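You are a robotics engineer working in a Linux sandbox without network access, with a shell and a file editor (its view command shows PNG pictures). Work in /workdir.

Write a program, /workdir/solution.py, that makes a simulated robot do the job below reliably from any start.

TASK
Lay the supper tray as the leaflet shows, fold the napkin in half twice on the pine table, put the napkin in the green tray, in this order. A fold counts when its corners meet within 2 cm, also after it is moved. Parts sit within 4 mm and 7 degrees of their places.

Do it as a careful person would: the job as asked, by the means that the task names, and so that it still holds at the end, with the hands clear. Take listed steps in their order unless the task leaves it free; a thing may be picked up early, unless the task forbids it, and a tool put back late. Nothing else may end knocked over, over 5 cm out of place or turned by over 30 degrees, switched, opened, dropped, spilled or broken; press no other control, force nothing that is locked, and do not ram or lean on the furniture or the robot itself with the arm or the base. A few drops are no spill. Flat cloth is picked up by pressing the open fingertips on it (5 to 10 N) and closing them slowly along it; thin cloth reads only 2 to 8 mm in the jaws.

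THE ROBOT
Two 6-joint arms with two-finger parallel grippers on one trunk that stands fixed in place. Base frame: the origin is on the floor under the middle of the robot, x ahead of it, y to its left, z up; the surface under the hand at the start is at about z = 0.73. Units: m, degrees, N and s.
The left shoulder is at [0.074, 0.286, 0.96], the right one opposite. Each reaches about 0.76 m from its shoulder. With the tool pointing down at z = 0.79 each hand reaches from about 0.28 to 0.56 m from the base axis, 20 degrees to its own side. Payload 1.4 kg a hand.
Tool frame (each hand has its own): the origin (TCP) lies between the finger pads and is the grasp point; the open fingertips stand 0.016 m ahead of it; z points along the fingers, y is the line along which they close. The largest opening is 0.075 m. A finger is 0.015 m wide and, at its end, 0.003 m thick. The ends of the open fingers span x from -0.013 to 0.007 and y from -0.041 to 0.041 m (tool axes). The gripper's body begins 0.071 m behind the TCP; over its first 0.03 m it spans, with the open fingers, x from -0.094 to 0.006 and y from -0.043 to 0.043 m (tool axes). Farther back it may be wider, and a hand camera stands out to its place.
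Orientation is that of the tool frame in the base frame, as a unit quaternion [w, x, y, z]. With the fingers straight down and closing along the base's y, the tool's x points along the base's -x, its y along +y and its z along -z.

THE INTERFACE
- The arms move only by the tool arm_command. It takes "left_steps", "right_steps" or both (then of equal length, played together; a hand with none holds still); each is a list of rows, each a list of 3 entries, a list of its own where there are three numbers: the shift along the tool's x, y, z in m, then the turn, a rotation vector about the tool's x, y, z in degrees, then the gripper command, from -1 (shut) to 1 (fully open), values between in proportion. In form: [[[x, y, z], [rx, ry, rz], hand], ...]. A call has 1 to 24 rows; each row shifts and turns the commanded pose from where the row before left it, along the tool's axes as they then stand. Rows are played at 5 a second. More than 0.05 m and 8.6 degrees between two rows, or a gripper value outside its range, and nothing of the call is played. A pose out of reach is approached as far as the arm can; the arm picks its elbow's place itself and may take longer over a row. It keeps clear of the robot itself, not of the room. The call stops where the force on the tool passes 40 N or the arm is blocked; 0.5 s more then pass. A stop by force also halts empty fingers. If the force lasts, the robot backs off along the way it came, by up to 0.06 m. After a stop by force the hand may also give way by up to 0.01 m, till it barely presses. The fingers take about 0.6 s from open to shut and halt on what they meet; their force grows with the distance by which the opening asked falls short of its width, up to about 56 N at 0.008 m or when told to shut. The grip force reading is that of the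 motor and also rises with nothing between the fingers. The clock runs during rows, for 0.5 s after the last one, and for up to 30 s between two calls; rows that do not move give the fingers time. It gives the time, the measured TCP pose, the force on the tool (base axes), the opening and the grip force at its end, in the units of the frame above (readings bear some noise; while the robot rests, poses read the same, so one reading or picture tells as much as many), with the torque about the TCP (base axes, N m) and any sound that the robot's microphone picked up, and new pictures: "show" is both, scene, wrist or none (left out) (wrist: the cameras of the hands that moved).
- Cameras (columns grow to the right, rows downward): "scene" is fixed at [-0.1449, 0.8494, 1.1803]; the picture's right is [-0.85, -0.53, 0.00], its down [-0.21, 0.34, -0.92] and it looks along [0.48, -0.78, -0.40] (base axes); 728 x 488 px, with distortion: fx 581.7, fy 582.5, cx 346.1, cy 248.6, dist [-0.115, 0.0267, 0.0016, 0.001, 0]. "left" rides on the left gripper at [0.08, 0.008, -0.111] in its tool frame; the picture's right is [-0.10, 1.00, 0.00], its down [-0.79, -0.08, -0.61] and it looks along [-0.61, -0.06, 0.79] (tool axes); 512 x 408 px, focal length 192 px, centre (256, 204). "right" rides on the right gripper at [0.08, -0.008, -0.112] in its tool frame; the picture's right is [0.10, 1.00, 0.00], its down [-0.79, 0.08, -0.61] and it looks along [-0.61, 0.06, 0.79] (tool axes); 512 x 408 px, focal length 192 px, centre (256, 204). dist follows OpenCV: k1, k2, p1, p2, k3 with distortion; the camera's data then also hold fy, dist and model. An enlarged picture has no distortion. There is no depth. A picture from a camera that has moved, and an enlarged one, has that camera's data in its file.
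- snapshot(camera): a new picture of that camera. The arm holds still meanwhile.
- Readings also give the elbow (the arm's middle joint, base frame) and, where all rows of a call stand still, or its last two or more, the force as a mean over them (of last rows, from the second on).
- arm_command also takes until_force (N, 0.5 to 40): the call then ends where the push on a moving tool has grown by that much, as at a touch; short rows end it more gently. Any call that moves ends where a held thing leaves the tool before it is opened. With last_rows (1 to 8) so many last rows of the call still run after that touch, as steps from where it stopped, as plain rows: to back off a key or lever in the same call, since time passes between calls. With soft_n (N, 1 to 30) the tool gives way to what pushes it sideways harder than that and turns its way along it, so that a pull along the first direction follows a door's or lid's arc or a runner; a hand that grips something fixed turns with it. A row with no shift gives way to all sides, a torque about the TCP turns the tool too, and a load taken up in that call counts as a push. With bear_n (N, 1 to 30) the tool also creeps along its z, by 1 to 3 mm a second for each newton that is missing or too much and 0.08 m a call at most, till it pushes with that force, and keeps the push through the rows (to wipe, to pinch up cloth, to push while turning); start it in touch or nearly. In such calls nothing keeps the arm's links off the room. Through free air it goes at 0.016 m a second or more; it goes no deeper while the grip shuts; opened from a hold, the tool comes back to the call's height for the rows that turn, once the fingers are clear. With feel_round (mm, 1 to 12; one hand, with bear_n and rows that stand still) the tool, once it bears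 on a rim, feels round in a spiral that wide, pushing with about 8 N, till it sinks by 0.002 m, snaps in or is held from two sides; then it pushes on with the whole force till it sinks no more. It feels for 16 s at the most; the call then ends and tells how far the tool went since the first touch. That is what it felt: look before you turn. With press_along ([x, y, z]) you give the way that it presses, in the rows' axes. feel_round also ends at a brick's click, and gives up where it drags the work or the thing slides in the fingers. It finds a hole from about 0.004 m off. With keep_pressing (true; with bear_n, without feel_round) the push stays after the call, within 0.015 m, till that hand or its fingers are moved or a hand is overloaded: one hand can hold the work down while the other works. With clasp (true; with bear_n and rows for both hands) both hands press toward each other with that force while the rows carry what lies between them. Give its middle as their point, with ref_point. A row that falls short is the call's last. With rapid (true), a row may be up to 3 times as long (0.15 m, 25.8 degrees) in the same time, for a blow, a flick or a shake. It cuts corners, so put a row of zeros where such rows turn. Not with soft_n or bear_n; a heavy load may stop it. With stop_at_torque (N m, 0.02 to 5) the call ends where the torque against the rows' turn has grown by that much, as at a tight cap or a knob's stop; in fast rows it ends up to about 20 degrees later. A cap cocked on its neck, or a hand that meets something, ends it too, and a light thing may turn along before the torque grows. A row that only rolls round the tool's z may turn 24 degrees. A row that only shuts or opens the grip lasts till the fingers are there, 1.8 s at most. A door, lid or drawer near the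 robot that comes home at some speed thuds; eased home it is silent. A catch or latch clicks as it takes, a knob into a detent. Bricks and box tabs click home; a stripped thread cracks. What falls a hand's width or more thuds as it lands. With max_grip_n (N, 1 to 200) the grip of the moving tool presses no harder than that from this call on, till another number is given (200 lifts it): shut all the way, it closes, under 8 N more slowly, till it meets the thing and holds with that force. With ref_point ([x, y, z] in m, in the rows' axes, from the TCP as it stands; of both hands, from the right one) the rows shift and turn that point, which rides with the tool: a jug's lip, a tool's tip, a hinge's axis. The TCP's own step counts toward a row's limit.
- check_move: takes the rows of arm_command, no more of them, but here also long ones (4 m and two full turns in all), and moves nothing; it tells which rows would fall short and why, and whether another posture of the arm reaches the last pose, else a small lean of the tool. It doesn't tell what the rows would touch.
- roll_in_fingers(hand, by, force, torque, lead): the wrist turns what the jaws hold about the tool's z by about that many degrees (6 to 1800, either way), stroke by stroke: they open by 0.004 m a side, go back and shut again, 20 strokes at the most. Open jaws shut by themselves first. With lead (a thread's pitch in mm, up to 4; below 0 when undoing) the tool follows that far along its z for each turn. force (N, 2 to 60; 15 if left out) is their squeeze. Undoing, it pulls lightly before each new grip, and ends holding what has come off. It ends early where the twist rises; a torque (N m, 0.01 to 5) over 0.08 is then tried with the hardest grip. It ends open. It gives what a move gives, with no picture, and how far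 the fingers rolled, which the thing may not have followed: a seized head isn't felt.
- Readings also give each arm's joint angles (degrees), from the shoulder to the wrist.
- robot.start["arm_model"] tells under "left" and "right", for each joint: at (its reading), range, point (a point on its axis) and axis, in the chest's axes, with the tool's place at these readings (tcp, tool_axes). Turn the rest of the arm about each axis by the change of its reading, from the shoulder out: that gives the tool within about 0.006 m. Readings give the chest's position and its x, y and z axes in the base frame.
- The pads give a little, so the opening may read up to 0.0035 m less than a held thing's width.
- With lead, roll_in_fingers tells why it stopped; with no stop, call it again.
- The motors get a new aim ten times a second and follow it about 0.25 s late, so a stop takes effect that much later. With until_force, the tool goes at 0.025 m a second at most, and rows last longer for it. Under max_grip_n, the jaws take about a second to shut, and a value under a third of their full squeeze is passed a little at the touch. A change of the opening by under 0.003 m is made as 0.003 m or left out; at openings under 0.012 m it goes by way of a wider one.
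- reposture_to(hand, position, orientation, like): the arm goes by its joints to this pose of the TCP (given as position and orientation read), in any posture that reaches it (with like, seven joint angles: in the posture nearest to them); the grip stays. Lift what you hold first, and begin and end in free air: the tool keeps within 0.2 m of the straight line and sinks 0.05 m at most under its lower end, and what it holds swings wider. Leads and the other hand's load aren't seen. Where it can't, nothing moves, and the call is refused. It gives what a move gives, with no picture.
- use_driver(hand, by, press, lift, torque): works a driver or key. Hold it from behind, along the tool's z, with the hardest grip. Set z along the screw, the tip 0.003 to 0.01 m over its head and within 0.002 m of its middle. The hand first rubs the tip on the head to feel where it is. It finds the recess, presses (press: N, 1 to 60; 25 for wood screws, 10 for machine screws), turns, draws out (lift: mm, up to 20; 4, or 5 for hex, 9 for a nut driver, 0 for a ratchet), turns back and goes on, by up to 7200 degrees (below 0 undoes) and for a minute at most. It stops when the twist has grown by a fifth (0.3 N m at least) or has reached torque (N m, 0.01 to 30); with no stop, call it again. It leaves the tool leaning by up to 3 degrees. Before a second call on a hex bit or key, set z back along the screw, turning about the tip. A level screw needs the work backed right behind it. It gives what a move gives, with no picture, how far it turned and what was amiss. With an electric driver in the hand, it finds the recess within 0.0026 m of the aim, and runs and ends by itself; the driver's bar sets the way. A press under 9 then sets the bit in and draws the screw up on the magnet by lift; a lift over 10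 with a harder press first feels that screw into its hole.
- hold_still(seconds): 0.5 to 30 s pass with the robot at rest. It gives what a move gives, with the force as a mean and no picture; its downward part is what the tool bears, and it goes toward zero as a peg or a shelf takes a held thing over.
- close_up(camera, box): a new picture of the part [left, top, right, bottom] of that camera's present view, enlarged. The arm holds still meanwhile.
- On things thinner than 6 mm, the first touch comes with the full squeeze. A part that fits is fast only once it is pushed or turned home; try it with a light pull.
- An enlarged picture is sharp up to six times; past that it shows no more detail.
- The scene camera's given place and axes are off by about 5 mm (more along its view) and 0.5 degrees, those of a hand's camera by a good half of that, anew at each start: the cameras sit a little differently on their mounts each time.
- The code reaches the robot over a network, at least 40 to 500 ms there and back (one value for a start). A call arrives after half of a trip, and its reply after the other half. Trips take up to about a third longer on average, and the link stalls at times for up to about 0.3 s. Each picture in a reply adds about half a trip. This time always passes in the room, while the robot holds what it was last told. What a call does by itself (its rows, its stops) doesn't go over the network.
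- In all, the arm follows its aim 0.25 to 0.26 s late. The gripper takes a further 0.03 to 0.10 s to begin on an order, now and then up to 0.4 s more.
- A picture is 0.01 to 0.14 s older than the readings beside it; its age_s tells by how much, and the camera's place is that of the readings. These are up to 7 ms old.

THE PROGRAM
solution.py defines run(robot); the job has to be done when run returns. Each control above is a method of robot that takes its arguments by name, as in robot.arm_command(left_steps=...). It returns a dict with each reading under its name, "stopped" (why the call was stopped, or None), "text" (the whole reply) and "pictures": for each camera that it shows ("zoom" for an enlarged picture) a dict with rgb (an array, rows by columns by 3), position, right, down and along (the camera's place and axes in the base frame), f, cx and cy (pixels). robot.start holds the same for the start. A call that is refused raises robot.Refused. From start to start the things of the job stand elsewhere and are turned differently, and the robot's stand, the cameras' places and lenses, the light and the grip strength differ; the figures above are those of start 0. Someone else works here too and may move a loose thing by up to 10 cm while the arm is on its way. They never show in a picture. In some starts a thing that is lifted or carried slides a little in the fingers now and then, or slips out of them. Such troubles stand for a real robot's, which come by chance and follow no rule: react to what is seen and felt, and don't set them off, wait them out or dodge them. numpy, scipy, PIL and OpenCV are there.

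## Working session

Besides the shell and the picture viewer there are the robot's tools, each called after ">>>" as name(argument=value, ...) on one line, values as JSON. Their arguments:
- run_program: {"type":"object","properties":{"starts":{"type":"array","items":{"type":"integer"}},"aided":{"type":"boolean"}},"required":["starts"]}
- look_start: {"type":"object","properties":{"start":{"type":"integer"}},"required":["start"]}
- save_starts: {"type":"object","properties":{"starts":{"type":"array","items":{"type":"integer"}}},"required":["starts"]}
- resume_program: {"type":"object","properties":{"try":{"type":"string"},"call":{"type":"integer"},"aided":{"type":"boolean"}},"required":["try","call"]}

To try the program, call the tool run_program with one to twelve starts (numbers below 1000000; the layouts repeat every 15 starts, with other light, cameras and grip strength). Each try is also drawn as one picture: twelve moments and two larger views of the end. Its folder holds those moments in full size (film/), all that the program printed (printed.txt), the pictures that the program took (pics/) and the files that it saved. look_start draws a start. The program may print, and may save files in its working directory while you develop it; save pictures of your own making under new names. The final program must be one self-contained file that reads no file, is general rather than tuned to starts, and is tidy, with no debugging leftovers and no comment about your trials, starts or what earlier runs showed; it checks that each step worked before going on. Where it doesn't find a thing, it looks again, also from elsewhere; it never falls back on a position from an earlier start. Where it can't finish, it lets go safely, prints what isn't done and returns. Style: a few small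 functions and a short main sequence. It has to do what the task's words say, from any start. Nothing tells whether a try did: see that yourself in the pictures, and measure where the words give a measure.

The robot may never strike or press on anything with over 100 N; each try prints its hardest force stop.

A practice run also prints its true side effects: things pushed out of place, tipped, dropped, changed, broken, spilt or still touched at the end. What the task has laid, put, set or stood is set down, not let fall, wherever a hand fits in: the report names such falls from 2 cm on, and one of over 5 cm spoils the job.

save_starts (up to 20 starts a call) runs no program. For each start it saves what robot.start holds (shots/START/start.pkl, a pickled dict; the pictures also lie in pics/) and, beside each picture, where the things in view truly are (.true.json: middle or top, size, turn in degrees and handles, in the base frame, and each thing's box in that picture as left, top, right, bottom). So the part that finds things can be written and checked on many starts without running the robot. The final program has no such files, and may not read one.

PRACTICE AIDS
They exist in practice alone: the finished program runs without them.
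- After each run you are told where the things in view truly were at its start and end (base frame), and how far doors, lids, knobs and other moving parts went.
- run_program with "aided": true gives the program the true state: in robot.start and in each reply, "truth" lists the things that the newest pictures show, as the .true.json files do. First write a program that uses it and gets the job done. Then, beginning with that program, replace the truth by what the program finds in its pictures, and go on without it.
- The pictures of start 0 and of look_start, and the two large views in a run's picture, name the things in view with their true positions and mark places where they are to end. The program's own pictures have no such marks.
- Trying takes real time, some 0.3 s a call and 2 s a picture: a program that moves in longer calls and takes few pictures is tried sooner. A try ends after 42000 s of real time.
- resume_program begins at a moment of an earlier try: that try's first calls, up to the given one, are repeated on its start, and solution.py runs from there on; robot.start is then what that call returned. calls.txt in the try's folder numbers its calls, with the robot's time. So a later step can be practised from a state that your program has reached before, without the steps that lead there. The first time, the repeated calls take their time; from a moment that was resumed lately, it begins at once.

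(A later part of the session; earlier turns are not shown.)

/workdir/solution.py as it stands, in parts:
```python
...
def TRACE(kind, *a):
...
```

```bash
cd /workdir/dev; python3 nap.py 106; cat ../runs/106_start469/printed.txt | tail -5; grep -n "NOTE spread\|NOTE corner\|Trying\|Not done\|corners \[" ../runs/106_start469/out.txt | cut -c1-200
```

```text
== 397 layout 7
  #244 gathered sides 290.0 287.0 top 0.746
      HELD [1.9, 1.9] [13.3, 10.4]
  #247 pinched  sides 288.0 283.0 top 0.754
  #252 FOLD1    c2-c1 [-4  5  0] c3-c0 [-3  5 -1] top 0.745
      NOTE ends [-141.    3.]
  #270 pressed  c0 [ 678 -294  732] c1[-59 317   0] c2[-61 321   0] c3[-4  5 -1] max 326 top 0.744
      NOTE end -4 -1
      HELD [2.5] [9.3]
  #281 scooped  c2-c1 [-6  0  0] c3-c0 [-3  3 -1] top 0.754
      NOTE end 2 12
  #285 down     c0 [ 676 -284  732] c1[-34  81  32] c2[-41  78  13] c3[-4  5 -1] max 93 top 0.776
      NOTE ends [-14. 153.]
  #288 wings    c0 [ 678 -286  732] c1[ 2 -4  1] c2[-1  4  3] c3[-4  6 -1] max 11 top 0.753
  #296 FOLD2    c0 [ 678 -286  732] c1[ 3 -4  1] c2[-1  4  2] c3[-4  5 -1] max 11 top 0.753
      NOTE ends [-158.    0.]
  #309 creased  c0 [ 678 -282  732] c1[2 0 1] c2[-1  8  2] c3[-5  5 -1] max 8 top 0.756
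  #315 drawn    c0 [ 667 -230  732] c1[2 0 1] c2[-1 10  2] c3[-5  5 -1] max 10 top 0.755
      NOTE ends [-160.   14.]
      HELD 2.2
  #324 held     c0 [ 667 -230  732] c1[2 0 1] c2[-1 11  2] c3[-4  5 -1] max 11 top 0.758
  #336 carried  c0 [561 232 737] c1[2 3 0] c2[ 1 13  1] c3[-4  8 -1] max 13 top 0.766
      NOTE inside 1.0 7008
  #343 TRAY     c0 [561 232 737] c1[2 4 0] c2[ 1 14  2] c3[-4  8 -1] max 14 top 0.76
== 400 layout 10
  #213 gathered sides 287.0 289.0 top 0.746
      HELD [1.5, 1.5] [10.2, 13.3]
  #216 pinched  sides 288.0 280.0 top 0.75
  #221 FOLD1    c2-c1 [-5  9 -1] c3-c0 [0 9 0] top 0.745
      NOTE ends [-143.    4.]
  #239 pressed  c0 [ 660 -301  731] c1[-61 317   2] c2[-65 326   1] c3[0 9 0] max 332 top 0.744
      NOTE end -4 1
      HELD [2.5] [6.9]
  #249 scooped  c2-c1 [ -9   9 -13] c3-c0 [-2  2 -1] top 0.75
      NOTE end 3 11
  #252 down     c0 [ 661 -286  732] c1[-27  67  34] c2[-63  82   8] c3[-3  4 -1] max 103 top 0.77
      NOTE ends [-11. 162.]
  #255 wings    c0 [ 661 -286  732] c1[-5 -9  0] c2[-9  4  3] c3[-3  4 -1] max 13 top 0.761
  #263 FOLD2    c0 [ 663 -286  732] c1[-5 -9  0] c2[-9  4  3] c3[-4  4 -1] max 13 top 0.761
      NOTE ends [-169.   -0.]
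  #276 creased  c0 [ 664 -284  732] c1[-3 -5  0] c2[-3 19  1] c3[-4  4 -1] max 24 top 0.759
  #281 drawn    c0 [ 657 -235  732] c1[-4 -3  1] c2[-3 20  1] c3[-4  4 -1] max 23 top 0.759
      NOTE ends [-168.    9.]
      HELD 1.5
  #290 held     c0 [ 657 -236  732] c1[-4 -3  0] c2[-3 20  1] c3[-4  4 -1] max 23 top 0.758
      NOTE ends [-170.    1.]
      HELD 2.5
  #299 held     c0 [ 656 -239  732] c1[-4 -3  0] c2[-2 20  1] c3[-4  5 -1] max 23 top 0.761
  #311 carried  c0 [484 132 737] c1[-2  0  1] c2[ 4 18  1] c3[-4  4 -1] max 18 top 0.777
      NOTE inside 1.0 6885
  #318 TRAY     c0 [484 132 737] c1[-2  0  1] c2[ 4 18  1] c3[-4  4 -1] max 18 top 0.761
== 409 layout 4
  #287 gathered sides 283.0 294.0 top 0.746
      HELD [1.9, 1.6] [7.9, 12.6]
  #289 pinched  sides 281.0 279.0 top 0.748
  #294 FOLD1    c2-c1 [-6 -1  0] c3-c0 [-1 10  0] top 0.745
      NOTE ends [-143.    1.]
  #312 pressed  c0 [ 671 -287  731] c1[-60 315   5] c2[-66 314   5] c3[-1 10  0] max 320 top 0.743
      NOTE end 5 3
      HELD [1.9] [8.0]
  #322 scooped  c2-c1 [-8 -5  4] c3-c0 [-3  4 -1] top 0.75
      NOTE end 2 12
      HELD [2.2] [12.3]
  #334 scooped  c2-c1 [ 1 -5  1] c3-c0 [-4  3 -1] top 0.758
      NOTE end 5 28
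  #338 down     c0 [ 669 -262  731] c1[-51  79  23] c2[-58  71  25] c3[-6  5  0] max 96 top 0.773
      NOTE ends [ -1. 157.]
  #341 wings    c0 [ 669 -263  731] c1[-2 -5 22] c2[-11   6  14] c3[-5  6  0] max 24 top 0.771
  #349 FOLD2    c0 [ 669 -263  732] c1[ 3 -9  0] c2[-6  7  5] c3[-5  6 -1] max 19 top 0.76
      NOTE ends [-160.    5.]
  #363 creased  c0 [ 668 -257  731] c1[ 2 -3  1] c2[-6 12  6] c3[-5  5  0] max 17 top 0.759
  #368 drawn    c0 [ 654 -216  731] c1[ 2 -2  1] c2[-5 14  6] c3[-5  6  0] max 18 top 0.759
      NOTE ends [-167.    7.]
      HELD 2.2
  #377 held     c0 [ 655 -217  731] c1[ 1 -3  1] c2[-5 13  6] c3[-5  6  0] max 17 top 0.759
  #389 carried  c0 [513 194 736] c1[1 0 2] c2[-6 14  6] c3[-6  5  0] max 16 top 0.77
      NOTE inside 0.999 6832
  #396 TRAY     c0 [513 194 736] c1[1 0 2] c2[-6 14  6] c3[-6  5  0] max 16 top 0.762
== 411 layout 6
  #220 gathered sides 287.0 285.0 top 0.752
      HELD [1.6, 1.8] [11.1, 11.1]
  #223 pinched  sides 288.0 277.0 top 0.753
  #228 FOLD1    c2-c1 [-1  7 -1] c3-c0 [-3  7 -1] top 0.746
      NOTE ends [-145.    3.]
  #246 pressed  c0 [ 597 -309  732] c1[-21 320  -1] c2[-22 327  -1] c3[-4  8 -1] max 327 top 0.744
      NOTE end -7 0
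      HELD [2.5] [8.0]
  #257 scooped  c2-c1 [ 0  4 -1] c3-c0 [-4  4 -1] top 0.755
      NOTE end 1 12
  #261 down     c0 [ 597 -303  732] c1[-28  85  25] c2[-25  84  11] c3[-4 10 -1] max 92 top 0.772
      NOTE ends [-14. 160.]
  #264 wings    c0 [ 597 -303  731] c1[ 4 -4  1] c2[2 7 2] c3[-4 10  0] max 16 top 0.755
  #272 FOLD2    c0 [ 597 -303  731] c1[ 4 -5  1] c2[2 7 3] c3[-5 10  0] max 17 top 0.755
      NOTE ends [-160.    4.]
  #285 creased  c0 [ 598 -298  731] c1[ 3 -1  1] c2[ 3 12  2] c3[-5 10  0] max 13 top 0.755
      NOTE ends [-158.   18.]
      HELD 1.6
  #294 held     c0 [ 596 -303  731] c1[ 4 -2  1] c2[ 4 11  2] c3[-4  9  0] max 13 top 0.758
      NOTE ends [-166.    2.]
      HELD 2.5
  #303 held     c0 [ 594 -313  731] c1[ 3 -1  1] c2[ 4 12  2] c3[-4 11  0] max 13 top 0.763
  #315 carried  c0 [500 176 737] c1[2 1 0] c2[ 6 12  1] c3[-2 12 -1] max 13 top 0.778
      NOTE inside 0.98 7079
  #322 TRAY     c0 [500 176 737] c1[2 1 0] c2[ 6 12  1] c3[-2 12 -1] max 13 top 0.762
== 422 layout 2
  #212 gathered sides 295.0 288.0 top 0.745
      HELD [1.2, 1.9] [10.8, 11.2]
  #215 pinched  sides 297.0 279.0 top 0.749
      Trying the first fold again: its middle line was missed
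  #219 smoothed c0 [ 631 -184  731] c1[-14 321   0] c2[-329  294    0] c3[-286  -13    3] max 441 top 0.746
  #231 gathered sides 289.0 283.0 top 0.746
      HELD [1.2, 1.7] [10.9, 10.9]
  #234 pinched  sides 297.0 277.0 top 0.746
      Trying the first fold again: its middle line was missed
  #238 smoothed c0 [ 639 -180  731] c1[-17 319   0] c2[-330  293    0] c3[-285  -17    0] max 441 top 0.747
  #250 gathered sides 283.0 287.0 top 0.749
      HELD [1.9, 1.7] [11.7, 12.0]
  #253 pinched  sides 284.0 280.0 top 0.753
  #258 FOLD1    c2-c1 [-20   6   1] c3-c0 [-6  9  0] top 0.757
      NOTE ends [-136.    7.]
  #276 pressed  c0 [ 611 -293  731] c1[-43 321   0] c2[-57 327   0] c3[-7  9  0] max 331 top 0.751
      NOTE end -8 -1
      HELD [7.9] [5.0]
      HELD [2.4] [6.9]
  #290 scooped  c2-c1 [  2 -14 -16] c3-c0 [-20 -11   1] top 0.763
      NOTE end 11 24
  #294 down     c0 [ 621 -261  731] c1[-43  61  51] c2[-40  47  33] c3[-20 -11   1] max 90 top 0.782
      NOTE ends [ -8. 150.]
  #297 wings    c0 [ 621 -261  731] c1[-14 -29   0] c2[-17 -13  11] c3[-20 -11   1] max 32 top 0.769
      NOTE ends [-35. 146.]
  #303 wings    c0 [ 622 -262  731] c1[  0 -29   0] c2[ -4 -33   2] c3[-20 -10   0] max 33 top 0.756
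  #311 FOLD2    c0 [ 622 -262  731] c1[  0 -29   0] c2[ -4 -32   3] c3[-20 -10   0] max 32 top 0.756
      NOTE ends [-160.    5.]
  #324 creased  c0 [ 621 -262  731] c1[  1 -28   0] c2[ -1 -22   4] c3[-20 -10   0] max 28 top 0.755
      NOTE ends [-147.   15.]
      HELD 2.4
  #333 held     c0 [ 621 -263  731] c1[  0 -29   0] c2[ -1 -23   4] c3[-20  -9   0] max 29 top 0.757
  #345 carried  c0 [451 186 736] c1[  0 -29   0] c2[ -3 -23   5] c3[-19  -2   0] max 33 top 0.776
      NOTE inside 1.0 6928
  #352 TRAY     c0 [451 186 736] c1[  0 -29   0] c2[ -3 -22   5] c3[-19  -2   0] max 33 top 0.765
== 433 layout 13
  #266 gathered sides 285.0 289.0 top 0.746
      HELD [1.8, 1.8] [8.4, 12.6]
  #269 pinched  sides 284.0 280.0 top 0.747
  #274 FOLD1    c2-c1 [-3  8 -1] c3-c0 [3 9 0] top 0.744
      NOTE ends [-141.    1.]
  #292 pressed  c0 [ 543 -299  731] c1[  4 323   2] c2[  2 330   1] c3[3 9 0] max 330 top 0.744
      NOTE end 0 -2
      HELD [9.5] [7.3]
      HELD [2.0] [8.0]
  #307 scooped  c2-c1 [-20   7 -21] c3-c0 [-2  3 -1] top 0.761
      NOTE end 5 12
  #311 down     c0 [ 548 -285  732] c1[-5 19 42] c2[-28  78   8] c3[-2  4 -1] max 83 top 0.776
      NOTE ends [-10. 158.]
  #314 wings    c0 [ 548 -285  732] c1[ 0 -4  1] c2[-6  4  3] c3[-2  4 -1] max 10 top 0.759
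  #322 FOLD2    c0 [ 548 -285  732] c1[ 0 -4  1] c2[-6  3  2] c3[-2  4 -1] max 9 top 0.759
      NOTE ends [-156.    2.]
  #335 creased  c0 [ 549 -283  732] c1[0 0 1] c2[-5  9  2] c3[-2  4 -1] max 10 top 0.759
      NOTE ends [-156.   14.]
      HELD 1.5
  #344 held     c0 [ 547 -292  732] c1[ 0 -1  1] c2[-6  9  2] c3[-2  4 -1] max 11 top 0.759
      NOTE ends [-163.   -2.]
      HELD 2.5
  #353 held     c0 [ 544 -299  732] c1[0 0 1] c2[-5  9  2] c3[-2  5 -1] max 10 top 0.765
  #365 carried  c0 [434 263 737] c1[0 3 1] c2[-6  9  2] c3[-3  5 -1] max 11 top 0.78
      NOTE inside 0.994 6969
  #372 TRAY     c0 [434 263 737] c1[0 3 1] c2[-6  9  2] c3[-3  5 -1] max 11 top 0.763
== 442 layout 7
  #214 gathered sides 288.0 286.0 top 0.746
      HELD [1.8, 1.8] [9.3, 9.3]
  #217 pinched  sides 285.0 281.0 top 0.748
  #222 FOLD1    c2-c1 [ 0  6 -1] c3-c0 [-3  6 -1] top 0.745
      NOTE ends [-144.    4.]
  #240 pressed  c0 [ 669 -295  732] c1[-51 317   1] c2[-52 323   0] c3[-2  6 -1] max 327 top 0.744
      NOTE end -3 0
      HELD [2.6] [9.5]
  #252 scooped  c2-c1 [ 1  2 -1] c3-c0 [-2  4 -1] top 0.755
      NOTE end 1 12
  #256 down     c0 [ 667 -283  732] c1[-37  84  25] c2[-38  85   4] c3[-2  5 -1] max 95 top 0.772
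      NOTE ends [ -9. 159.]
  #259 wings    c0 [ 667 -283  731] c1[ 2 -2  1] c2[2 6 2] c3[-2  5  0] max 8 top 0.762
  #267 FOLD2    c0 [ 668 -283  731] c1[ 1 -2  1] c2[1 6 3] c3[-3  5  0] max 8 top 0.762
      NOTE ends [-158.   -0.]
  #280 creased  c0 [ 668 -280  731] c1[1 2 1] c2[1 9 2] c3[-3  5  0] max 9 top 0.763
  #285 drawn    c0 [ 656 -229  731] c1[1 2 1] c2[1 9 2] c3[-3  5  0] max 9 top 0.762
      NOTE ends [-164.    8.]
      HELD 2.6
  #294 held     c0 [ 656 -227  731] c1[1 1 1] c2[1 9 2] c3[-3  4  0] max 9 top 0.76
  #306 carried  c0 [557 239 737] c1[0 3 0] c2[2 9 1] c3[-4  5 -1] max 9 top 0.771
      NOTE inside 1.0 6924
  #313 TRAY     c0 [557 238 737] c1[0 4 0] c2[ 2 10  1] c3[-4  5 -1] max 10 top 0.766
== 457 layout 7
  #214 gathered sides 293.0 288.0 top 0.746
      HELD [1.7, 1.7] [7.6, 8.9]
  #217 pinched  sides 285.0 283.0 top 0.747
  #222 FOLD1    c2-c1 [-6  5  0] c3-c0 [-5  6 -1] top 0.744
      NOTE ends [-138.    6.]
  #241 pressed  c0 [ 679 -294  732] c1[-59 319   0] c2[-63 323   0] c3[-5  8 -1] max 329 top 0.741
      NOTE end -5 2
      HELD [3.0] [7.6]
  #251 scooped  c2-c1 [ 0  0 -1] c3-c0 [-6  3 -1] top 0.762
      NOTE end 2 11
  #255 down     c0 [ 679 -283  732] c1[-29  69  11] c2[-29  69  10] c3[-8  4 -1] max 75 top 0.782
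      NOTE ends [-10. 159.]
  #258 wings    c0 [ 678 -283  732] c1[ 1 -7  2] c2[-4  6  4] c3[-7  5 -1] max 14 top 0.753
  #266 FOLD2    c0 [ 679 -283  731] c1[ 1 -7  1] c2[-2  6  3] c3[-7  5  0] max 14 top 0.751
      NOTE ends [-157.    5.]
  #279 creased  c0 [ 677 -280  731] c1[ 3 -4  1] c2[0 7 3] c3[-7  5  0] max 13 top 0.75
  #284 drawn    c0 [ 671 -224  731] c1[ 2 -5  1] c2[0 7 3] c3[-8  5  0] max 14 top 0.75
      NOTE ends [-152.   13.]
      HELD 1.7
  #293 held     c0 [ 672 -231  731] c1[ 3 -4  1] c2[0 7 3] c3[-7  5  0] max 13 top 0.757
      NOTE ends [-160.   -0.]
      HELD 2.0
  #302 held     c0 [ 673 -250  731] c1[ 3 -4  1] c2[0 8 3] c3[-7  5  0] max 13 top 0.754
  #314 carried  c0 [560 228 736] c1[0 3 1] c2[-2 14  3] c3[-7  7  0] max 14 top 0.766
      NOTE inside 1.0 6938
  #321 TRAY     c0 [560 228 736] c1[0 3 1] c2[-2 14  3] c3[-7  7  0] max 14 top 0.756
== 458 layout 8
  #212 gathered sides 290.0 290.0 top 0.746
      HELD [1.6, 1.8] [10.1, 7.7]
  #215 pinched  sides 285.0 281.0 top 0.746
  #220 FOLD1    c2-c1 [-1  7 -1] c3-c0 [-2  7 -1] top 0.745
      NOTE ends [-145.    3.]
  #238 pressed  c0 [ 541 -296  732] c1[  2 324   0] c2[  2 330  -1] c3[-2  7 -1] max 330 top 0.744
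      NOTE end -1 1
      HELD [2.2] [7.8]
  #249 scooped  c2-c1 [-10   3   0] c3-c0 [-2  6 -1] top 0.753
      NOTE end 1 12
  #252 down     c0 [ 543 -285  732] c1[-21  76  35] c2[-37  72  50] c3[-3  7 -1] max 95 top 0.782
      NOTE ends [-11. 159.]
  #255 wings    c0 [ 543 -285  731] c1[-10  -9   0] c2[-26   1   7] c3[-3  7  0] max 26 top 0.76
  #263 FOLD2    c0 [ 542 -285  732] c1[-9 -9 -1] c2[-23   0   1] c3[-2  7 -1] max 23 top 0.758
      NOTE ends [-162.    0.]
  #276 creased  c0 [ 542 -284  731] c1[-7 -2  2] c2[-18   8   3] c3[-2  8  0] max 19 top 0.756
      NOTE ends [-156.   12.]
      HELD 2.4
  #285 held     c0 [ 542 -283  731] c1[-7 -3  2] c2[-18   7   3] c3[-2  7  0] max 19 top 0.76
  #297 carried  c0 [424 234 737] c1[-6  2  1] c2[-14  12   2] c3[-2  9 -1] max 18 top 0.767
      NOTE inside 1.0 7018
  #304 TRAY     c0 [424 234 737] c1[-6  3  1] c2[-14  12   2] c3[-2  9 -1] max 18 top 0.755
== 459 layout 9
  #213 gathered sides 288.0 290.0 top 0.746
      HELD [1.8, 1.8] [12.6, 12.0]
  #216 pinched  sides 284.0 281.0 top 0.749
  #221 FOLD1    c2-c1 [-3  8 -1] c3-c0 [-1  9  0] top 0.745
      NOTE ends [-143.    2.]
  #239 pressed  c0 [ 677 -304  731] c1[-52 319   2] c2[-56 326   1] c3[-2 10  0] max 330 top 0.743
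      NOTE end -2 1
      HELD [2.7] [5.9]
  #249 scooped  c2-c1 [-2  3  0] c3-c0 [-4  6  0] top 0.75
      NOTE end 4 10
  #253 down     c0 [ 677 -292  731] c1[-37  79  26] c2[-37  77   3] c3[-5  7  0] max 91 top 0.768
      NOTE ends [-12. 159.]
  #256 wings    c0 [ 677 -292  731] c1[ 0 -8  1] c2[-4  1  6] c3[-5  7  0] max 15 top 0.755
  #264 FOLD2    c0 [ 676 -292  731] c1[ 1 -8  1] c2[-3  1  5] c3[-4  7  0] max 15 top 0.754
      NOTE ends [-159.    1.]
  #277 creased  c0 [ 676 -292  731] c1[ 1 -2  1] c2[-2  5  4] c3[-4  7  0] max 10 top 0.753
  #282 drawn    c0 [ 668 -245  731] c1[0 1 1] c2[-2 10  4] c3[-4  7  0] max 10 top 0.754
      NOTE ends [-167.    6.]
      HELD 2.2
  #291 held     c0 [ 669 -251  731] c1[-1  1  1] c2[-3 10  4] c3[-4  7  0] max 11 top 0.759
  #303 carried  c0 [531 221 737] c1[-1  3  1] c2[-2 11  3] c3[-4  6 -1] max 11 top 0.765
      NOTE inside 1.0 6838
  #310 TRAY     c0 [531 221 737] c1[-1  3  1] c2[-2 11  3] c3[-4  6 -1] max 11 top 0.758
== 460 layout 10
  #217 gathered sides 288.0 289.0 top 0.746
      HELD [1.7, 1.7] [12.7, 9.5]
  #220 pinched  sides 284.0 279.0 top 0.75
  #225 FOLD1    c2-c1 [-3  7  0] c3-c0 [2 8 0] top 0.745
      NOTE ends [-142.    3.]
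  #243 pressed  c0 [ 665 -302  731] c1[-70 315   1] c2[-73 322   1] c3[2 8 0] max 330 top 0.744
      NOTE end -5 2
      HELD [2.7] [8.4]
  #254 scooped  c2-c1 [-1  3 -1] c3-c0 [1 4 0] top 0.756
      NOTE end 3 10
  #257 down     c0 [ 665 -291  731] c1[-43  83  20] c2[-42  80   5] c3[0 6 0] max 95 top 0.774
      NOTE ends [-13. 154.]
  #260 wings    c0 [ 665 -291  731] c1[ 6 -5  0] c2[5 2 2] c3[0 6 0] max 12 top 0.762
  #268 FOLD2    c0 [ 666 -291  731] c1[ 6 -5  0] c2[4 2 2] c3[-1  6  0] max 13 top 0.762
      NOTE ends [-157.    2.]
  #282 creased  c0 [ 665 -284  731] c1[6 4 0] c2[5 8 1] c3[-1  5  0] max 9 top 0.757
  #287 drawn    c0 [ 655 -231  731] c1[5 5 0] c2[ 4 10  1] c3[-1  6  0] max 10 top 0.757
      NOTE ends [-152.   16.]
      HELD 2.0
  #296 held     c0 [ 655 -235  731] c1[5 5 0] c2[ 5 10  1] c3[-1  6  0] max 11 top 0.759
  #308 carried  c0 [484 123 737] c1[5 6 0] c2[5 9 1] c3[-1  4 -1] max 10 top 0.768
      NOTE inside 1.0 6979
  #315 TRAY     c0 [484 123 737] c1[5 5 0] c2[5 9 1] c3[-1  4 -1] max 10 top 0.765
== 469 layout 4
      Trying again: the napkin does not come to lie flat and free
      Trying again: the napkin does not come to lie flat and free
      Trying again: the napkin does not come to lie flat and free
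      Not done: laying the tray, the first fold, the second fold, putting the napkin in the green tray (the napkin does not co
      <run_path>.Failed: the napkin does not come to lie flat and free
230:   corners [[739, 150], [421, 173], [401, -153], [720, -175]] [1, 0, 1, 1]
232:   NOTE spread [-14.  -3.   7.] gain 17 slack 1 [0, 2] 
250:   corners [[710, 164], [421, 170], [405, -153], [720, -161]] [1, 0, 1, 1]
252:   NOTE spread [-1. -9.  4.] gain 15 slack 15 [0, 2] caught
260:   NOTE corner 0.0017
296:   corners [[721, 170], [419, 158], [390, -105], [692, -155]] [1, 0, 0, 1]
298:   NOTE spread [  9. -37.  10.] gain 150 slack 0 [1, 3] 
314:   corners [[710, 166], [419, 158], [409, -153], [724, -161]] [1, 0, 1, 1]
316:   NOTE spread [ -4. -17.   4.] gain 30 slack 17 [0, 2] caught
324:   NOTE corner 0.0017
364:   corners [[698, 170], [413, 80], [393, -115], [700, -153]] [1, 1, 0, 1]
366:   NOTE spread [ 2.  2. -3.] gain 20 slack 86 [1, 3] 
383:   corners [[685, 177], [385, 141], [399, -133], [703, -147]] [1, 1, 0, 1]
385:   NOTE spread [ 15. -22.   1.] gain 50 slack 27 [1, 3] 
403:   corners [[682, 173], [384, 124], [411, -145], [718, -148]] [1, 1, 1, 1]
405:   NOTE spread [  7. -23.  -0.] gain 24 slack 52 [1, 2] 
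425:   corners [[678, 177], [380, 122], [404, -155], [713, -145]] [1, 1, 1, 1]
427:   NOTE spread [ 13. -22.  -1.] gain 25 slack 43 [1, 2] 
447:   corners [[669, 177], [386, 97], [409, -178], [722, -145]] [1, 1, 1, 1]
449:   NOTE spread [ 12. -12.  -5.] gain 3 slack 46 [1, 2] 
468:   corners [[674, 177], [387, 113], [402, -161], [714, -148]] [1, 1, 1, 1]
470:   NOTE spread [ 14. -19.  -2.] gain 17 slack 47 [1, 2] 
486:Trying again: the napkin does not come to lie flat and free
492:   corners [[674, 175], [386, 114], [400, -161], [712, -149]] [1, 1, 1, 1]
494:   NOTE spread [ 13. -17.  -1.] gain 21 slack 47 [1, 2] 
514:   corners [[674, 176], [382, 119], [397, -153], [708, -147]] [1, 1, 1, 1]
516:   NOTE spread [ 16. -21.  -0.] gain 36 slack 49 [1, 2] 
536:   corners [[677, 176], [384, 122], [396, -151], [705, -149]] [1, 1, 1, 1]
538:   NOTE spread [ 15. -22.   0.] gain 43 slack 49 [1, 2] 
558:   corners [[674, 178], [380, 116], [398, -153], [704, -147]] [1, 1, 1, 1]
560:   NOTE spread [ 17. -21.  -1.] gain 37 slack 52 [1, 2] 
580:   corners [[676, 179], [382, 123], [396, -149], [701, -147]] [1, 1, 1, 1]
582:   NOTE spread [ 17. -24.   0.] gain 51 slack 50 [1, 2] 
602:   corners [[675, 179], [380, 121], [396, -152], [703, -147]] [1, 1, 1, 1]
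604:   NOTE spread [ 17. -22.  -0.] gain 46 slack 49 [1, 2] 
624:   corners [[676, 179], [384, 120], [396, -151], [706, -147]] [1, 1, 1, 1]
626:   NOTE spread [ 16. -22.  -0.] gain 41 slack 50 [1, 2] 
646:   corners [[677, 177], [383, 123], [395, -149], [701, -147]] [1, 1, 1, 1]
648:   NOTE spread [ 17. -23.   1.] gain 51 slack 51 [1, 2] 
668:   corners [[675, 179], [379, 119], [396, -147], [701, -146]] [1, 1, 1, 1]
670:   NOTE spread [ 18. -23.   0.] gain 50 slack 55 [1, 2] 
690:   corners [[675, 179], [383, 124], [396, -149], [701, -147]] [1, 1, 1, 1]
692:   NOTE spread [ 17. -24.   0.] gain 52 slack 49 [1, 2] 
708:Trying again: the napkin does not come to lie flat and free
714:   corners [[672, 181], [378, 119], [397, -153], [704, -144]] [1, 1, 1, 1]
716:   NOTE spread [ 18. -22.  -1.] gain 42 slack 49 [1, 2] 
736:   corners [[674, 181], [384, 120], [397, -153], [706, -144]] [1, 1, 1, 1]
738:   NOTE spread [ 16. -23.  -0.] gain 39 slack 48 [1, 2] 
758:   corners [[674, 180], [378, 122], [396, -151], [702, -145]] [1, 1, 1, 1]
760:   NOTE spread [ 18. -24.  -0.] gain 49 slack 49 [1, 2] 
780:   corners [[675, 181], [382, 121], [396, -152], [702, -147]] [1, 1, 1, 1]
782:   NOTE spread [ 17. -23.  -0.] gain 47 slack 48 [1, 2] 
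802:   corners [[675, 180], [382, 121], [397, -151], [704, -146]] [1, 1, 1, 1]
804:   NOTE spread [ 17. -23.  -0.] gain 44 slack 49 [1, 2] 
824:   corners [[674, 180], [380, 123], [396, -150], [702, -145]] [1, 1, 1, 1]
826:   NOTE spread [ 18. -24.   0.] gain 51 slack 49 [1, 2] 
846:   corners [[675, 180], [383, 124], [396, -150], [703, -145]] [1, 1, 1, 1]
848:   NOTE spread [ 17. -24.   0.] gain 50 slack 47 [1, 2] 
868:   corners [[672, 181], [378, 121], [397, -153], [702, -145]] [1, 1, 1, 1]
870:   NOTE spread [ 19. -23.  -1.] gain 47 slack 48 [1, 2] 
890:   corners [[673, 179], [383, 121], [396, -150], [703, -145]] [1, 1, 1, 1]
892:   NOTE spread [ 17. -23.  -0.] gain 47 slack 50 [1, 2] 
912:   corners [[673, 179], [381, 124], [396, -153], [703, -145]] [1, 1, 1, 1]
914:   NOTE spread [ 18. -23.  -0.] gain 48 slack 45 [1, 2] 
930:Trying again: the napkin does not come to lie flat and free
936:   corners [[673, 181], [381, 125], [396, -155], [702, -144]] [1, 1, 1, 1]
938:   NOTE spread [ 18. -24.  -0.] gain 49 slack 42 [1, 2] 
958:   corners [[672, 180], [385, 115], [405, -171], [710, -144]] [1, 1, 1, 1]
960:   NOTE spread [ 15. -19.  -3.] gain 16 slack 40 [1, 3] 
978:   corners [[685, 160], [386, 125], [405, -160], [712, -159]] [1, 1, 1, 1]
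980:   NOTE spread [ 11. -15.   0.] gain 22 slack 36 [1, 2] 
1000:   corners [[683, 162], [387, 111], [408, -179], [717, -160]] [1, 1, 1, 1]
1002:   NOTE spread [ 9. -8. -2.] gain 6 slack 31 [1, 2] 
1022:   corners [[682, 163], [385, 118], [404, -172], [715, -160]] [1, 1, 1, 1]
1024:   NOTE spread [ 12. -11.  -1.] gain 16 slack 32 [1, 2] 
1044:   corners [[683, 162], [385, 122], [401, -165], [715, -161]] [1, 1, 1, 1]
1046:   NOTE spread [ 12. -14.  -0.] gain 22 slack 35 [1, 2] 
1066:   corners [[683, 162], [385, 124], [401, -164], [713, -161]] [1, 1, 1, 1]
1068:   NOTE spread [ 13. -14.  -0.] gain 25 slack 33 [1, 2] 
1088:   corners [[682, 162], [387, 110], [406, -181], [717, -160]] [1, 1, 1, 1]
1090:   NOTE spread [10. -7. -2.] gain 7 slack 31 [1, 2] 
1110:   corners [[680, 162], [386, 108], [406, -182], [717, -160]] [1, 1, 1, 1]
1112:   NOTE spread [11. -6. -2.] gain 7 slack 31 [1, 2] 
1132:   corners [[681, 162], [385, 120], [402, -170], [715, -161]] [1, 1, 1, 1]
1134:   NOTE spread [ 12. -12.  -1.] gain 19 slack 32 [1, 2] 
1150:Not done: laying the tray, the first fold, the second fold, putting the napkin in the green tray (the napkin does not come to lie flat and free)
```

```bash
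cd /workdir; grep -n "side \|napkin \|Trying\|HELD\|NOTE" runs/106_start422/out.txt | cut -c1-200 | sed -n 1,90p
```

```text
231:  napkin seen [[0.628, -0.159, 0.731], [0.611, 0.164, 0.732], [0.297, 0.149, 0.75], [0.314, -0.163, 0.755]] 0.764 0.98
232:   NOTE spread [ 22. -28.   4.] gain 107 slack 15 [0, 2] 
239:   NOTE above [ 1. -0.  4.] [3. 1. 4.]
251:  napkin seen [[0.653, -0.175, 0.731], [0.62, 0.143, 0.731], [0.303, 0.112, 0.731], [0.332, -0.197, 0.736]] 0.748 1.0
252:   NOTE spread [7. 2. 1.] gain 8 slack 9 [0, 2] 
406:   NOTE squeeze 11.0 0.5
440:   NOTE strip [ 0.2   -0.134] 6
447:  napkin seen [[0.653, -0.175, 0.731], [0.62, 0.143, 0.731], [0.303, 0.112, 0.731], [0.332, -0.197, 0.736]] 0.748 1.0
448:   NOTE spread [6. 2. 1.] gain 8 slack 9 [0, 2] 
454:   side left -165 154
456:   side right -172 159
459:   NOTE above [2. 2. 1.] [ 2. -1.  2.]
463:  napkin gathered [[0.633, -0.181, 0.731], [0.609, 0.141, 0.732], [0.315, 0.115, 0.731], [0.345, -0.197, 0.734]] 0.745 0.93
469:   HELD [1.2, 1.9] [10.8, 11.2]
470:  napkin pinched [[0.624, -0.187, 0.731], [0.613, 0.136, 0.731], [0.317, 0.118, 0.731], [0.345, -0.197, 0.734]] 0.749 0.91
472:   side left -146 153
474:   side right -150 140
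475:Trying the first fold again: its middle line was missed
478:   NOTE above [-0.  2. -3.] [-2. -1. -4.]
482:  napkin smoothed [[0.631, -0.184, 0.731], [0.617, 0.137, 0.731], [0.302, 0.11, 0.731], [0.345, -0.197, 0.734]] 0.746 0.95
491:  napkin seen [[0.631, -0.184, 0.731], [0.617, 0.137, 0.731], [0.302, 0.11, 0.731], [0.345, -0.197, 0.734]] 0.746 0.96
492:   NOTE spread [11.  6.  2.] gain 22 slack 23 [0, 2] 
499:   NOTE above [ 2. -0.  6.] [1. 0. 2.]
511:  napkin seen [[0.655, -0.173, 0.731], [0.625, 0.148, 0.731], [0.308, 0.115, 0.731], [0.345, -0.197, 0.734]] 0.745 1.0
512:   NOTE spread [0. 0. 1.] gain 0 slack 11 [0, 2] 
518:   side left -166 155
520:   side right -168 155
523:   NOTE above [1. 1. 5.] [2. 1. 4.]
527:  napkin gathered [[0.636, -0.177, 0.731], [0.609, 0.144, 0.731], [0.321, 0.118, 0.731], [0.354, -0.197, 0.731]] 0.746 0.91
533:   HELD [1.2, 1.7] [10.9, 10.9]
534:  napkin pinched [[0.631, -0.184, 0.731], [0.619, 0.139, 0.731], [0.323, 0.12, 0.731], [0.354, -0.197, 0.731]] 0.746 0.93
536:   side left -148 153
538:   side right -146 140
539:Trying the first fold again: its middle line was missed
542:   NOTE above [-2. -0. -4.] [ 1. -0. -3.]
546:  napkin smoothed [[0.639, -0.18, 0.731], [0.622, 0.139, 0.731], [0.309, 0.113, 0.731], [0.354, -0.197, 0.731]] 0.747 0.95
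555:  napkin seen [[0.639, -0.18, 0.731], [0.622, 0.139, 0.731], [0.309, 0.113, 0.731], [0.354, -0.197, 0.731]] 0.747 0.95
556:   NOTE spread [3. 3. 2.] gain 3 slack 21 [0, 2] 
563:   NOTE above [-0.  1.  2.] [ 3. -1.  4.]
575:  napkin seen [[0.658, -0.171, 0.731], [0.623, 0.15, 0.731], [0.309, 0.114, 0.731], [0.348, -0.197, 0.731]] 0.742 0.99
576:   NOTE spread [ 0. -1.  1.] gain 0 slack 6 [0, 2] 
582:   side left -164 153
584:   side right -165 157
587:   NOTE above [1. 2. 4.] [ 2. -2.  1.]
591:  napkin gathered [[0.641, -0.172, 0.731], [0.601, 0.149, 0.731], [0.32, 0.116, 0.731], [0.355, -0.197, 0.733]] 0.749 0.91
597:   HELD [1.9, 1.7] [11.7, 12.0]
598:  napkin pinched [[0.637, -0.176, 0.731], [0.606, 0.146, 0.731], [0.323, 0.117, 0.731], [0.358, -0.197, 0.731]] 0.753 0.91
600:   side left -148 140
602:   side right -150 140
603:   NOTE strip run 8
628:  napkin seen [[0.61, -0.294, 0.731], [0.579, 0.028, 0.731], [0.559, 0.034, 0.732], [0.604, -0.285, 0.731]] 0.757 0.53
629:  napkin FOLD1 [[0.61, -0.294, 0.731], [0.579, 0.028, 0.731], [0.559, 0.034, 0.732], [0.604, -0.285, 0.731]] 0.757 0.53
634:   NOTE ends [-136.    7.]
639:   NOTE above [ 2. -0.  5.]
649:   NOTE above [ 1. -0.  3.]
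659:   NOTE above [2. 1. 4.]
669:   NOTE above [2. 0. 3.]
675:  napkin pressed [[0.611, -0.293, 0.731], [0.568, 0.028, 0.731], [0.554, 0.034, 0.731], [0.604, -0.284, 0.731]] 0.751 0.53
678:   NOTE end -8 -1
680:   NOTE above [-1. -0.  0.]
689:   HELD [7.9] [5.0]
696:   HELD [2.4] [6.9]
697:   NOTE unjam 2.4
700:  napkin scooped [[0.621, -0.26, 0.731], [0.54, 0.034, 0.76], [0.542, 0.02, 0.744], [0.601, -0.271, 0.732]] 0.763 0.49
709:   NOTE end 11 24
713:  napkin down [[0.621, -0.261, 0.731], [0.578, -0.2, 0.782], [0.581, -0.214, 0.764], [0.601, -0.272, 0.732]] 0.782 0.25
721:   NOTE ends [ -8. 150.]
722:   NOTE gaps [-48. -40. -32. -24.   0.]
723:  napkin wings [[0.621, -0.261, 0.731], [0.607, -0.29, 0.731], [0.604, -0.274, 0.742], [0.601, -0.272, 0.732]] 0.769 0.26
733:   NOTE ends [-35. 146.]
734:   NOTE gaps []
735:  napkin wings [[0.622, -0.262, 0.731], [0.622, -0.291, 0.731], [0.618, -0.295, 0.733], [0.602, -0.272, 0.731]] 0.756 0.28
752:  napkin seen [[0.622, -0.262, 0.731], [0.622, -0.291, 0.731], [0.618, -0.294, 0.734], [0.602, -0.272, 0.731]] 0.756 0.28
753:  napkin FOLD2 [[0.622, -0.262, 0.731], [0.622, -0.291, 0.731], [0.618, -0.294, 0.734], [0.602, -0.272, 0.731]] 0.756 0.28
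756:   NOTE ends [-160.    5.]
761:   NOTE above [-1. -1. -1.]
771:   NOTE above [ 3. -3.  5.]
781:   NOTE above [ 1. -0.  0.]
787:  napkin creased [[0.621, -0.262, 0.731], [0.622, -0.29, 0.731], [0.62, -0.284, 0.735], [0.601, -0.272, 0.731]] 0.755 0.28
791:   NOTE more 8
793:   NOTE ends [-147.   15.]
795:   NOTE above [-0. -1. -0.]
803:   HELD 2.4
804:  napkin held [[0.621, -0.263, 0.731], [0.621, -0.292, 0.731], [0.62, -0.286, 0.735], [0.601, -0.272, 0.731]] 0.757 0.27
817:  napkin carried [[0.451, 0.186, 0.736], [0.451, 0.157, 0.736], [0.448, 0.163, 0.741], [0.432, 0.184, 0.736]] 0.776 0.26
828:   NOTE inside 1.0 6928
830:  napkin TRAY [[0.451, 0.186, 0.736], [0.451, 0.157, 0.736], [0.448, 0.164, 0.741], [0.432, 0.184, 0.736]] 0.765 0.28
```

```bash
cd /workdir; python3 dev/build.py final && python3 -m py_compile solution.py && awk 'length>120' solution.py | wc -l; grep -c "TRACE\|DEV" solution.py; cp solution.py dev/final_107.py
```

```text
1888 lines
0
0
```

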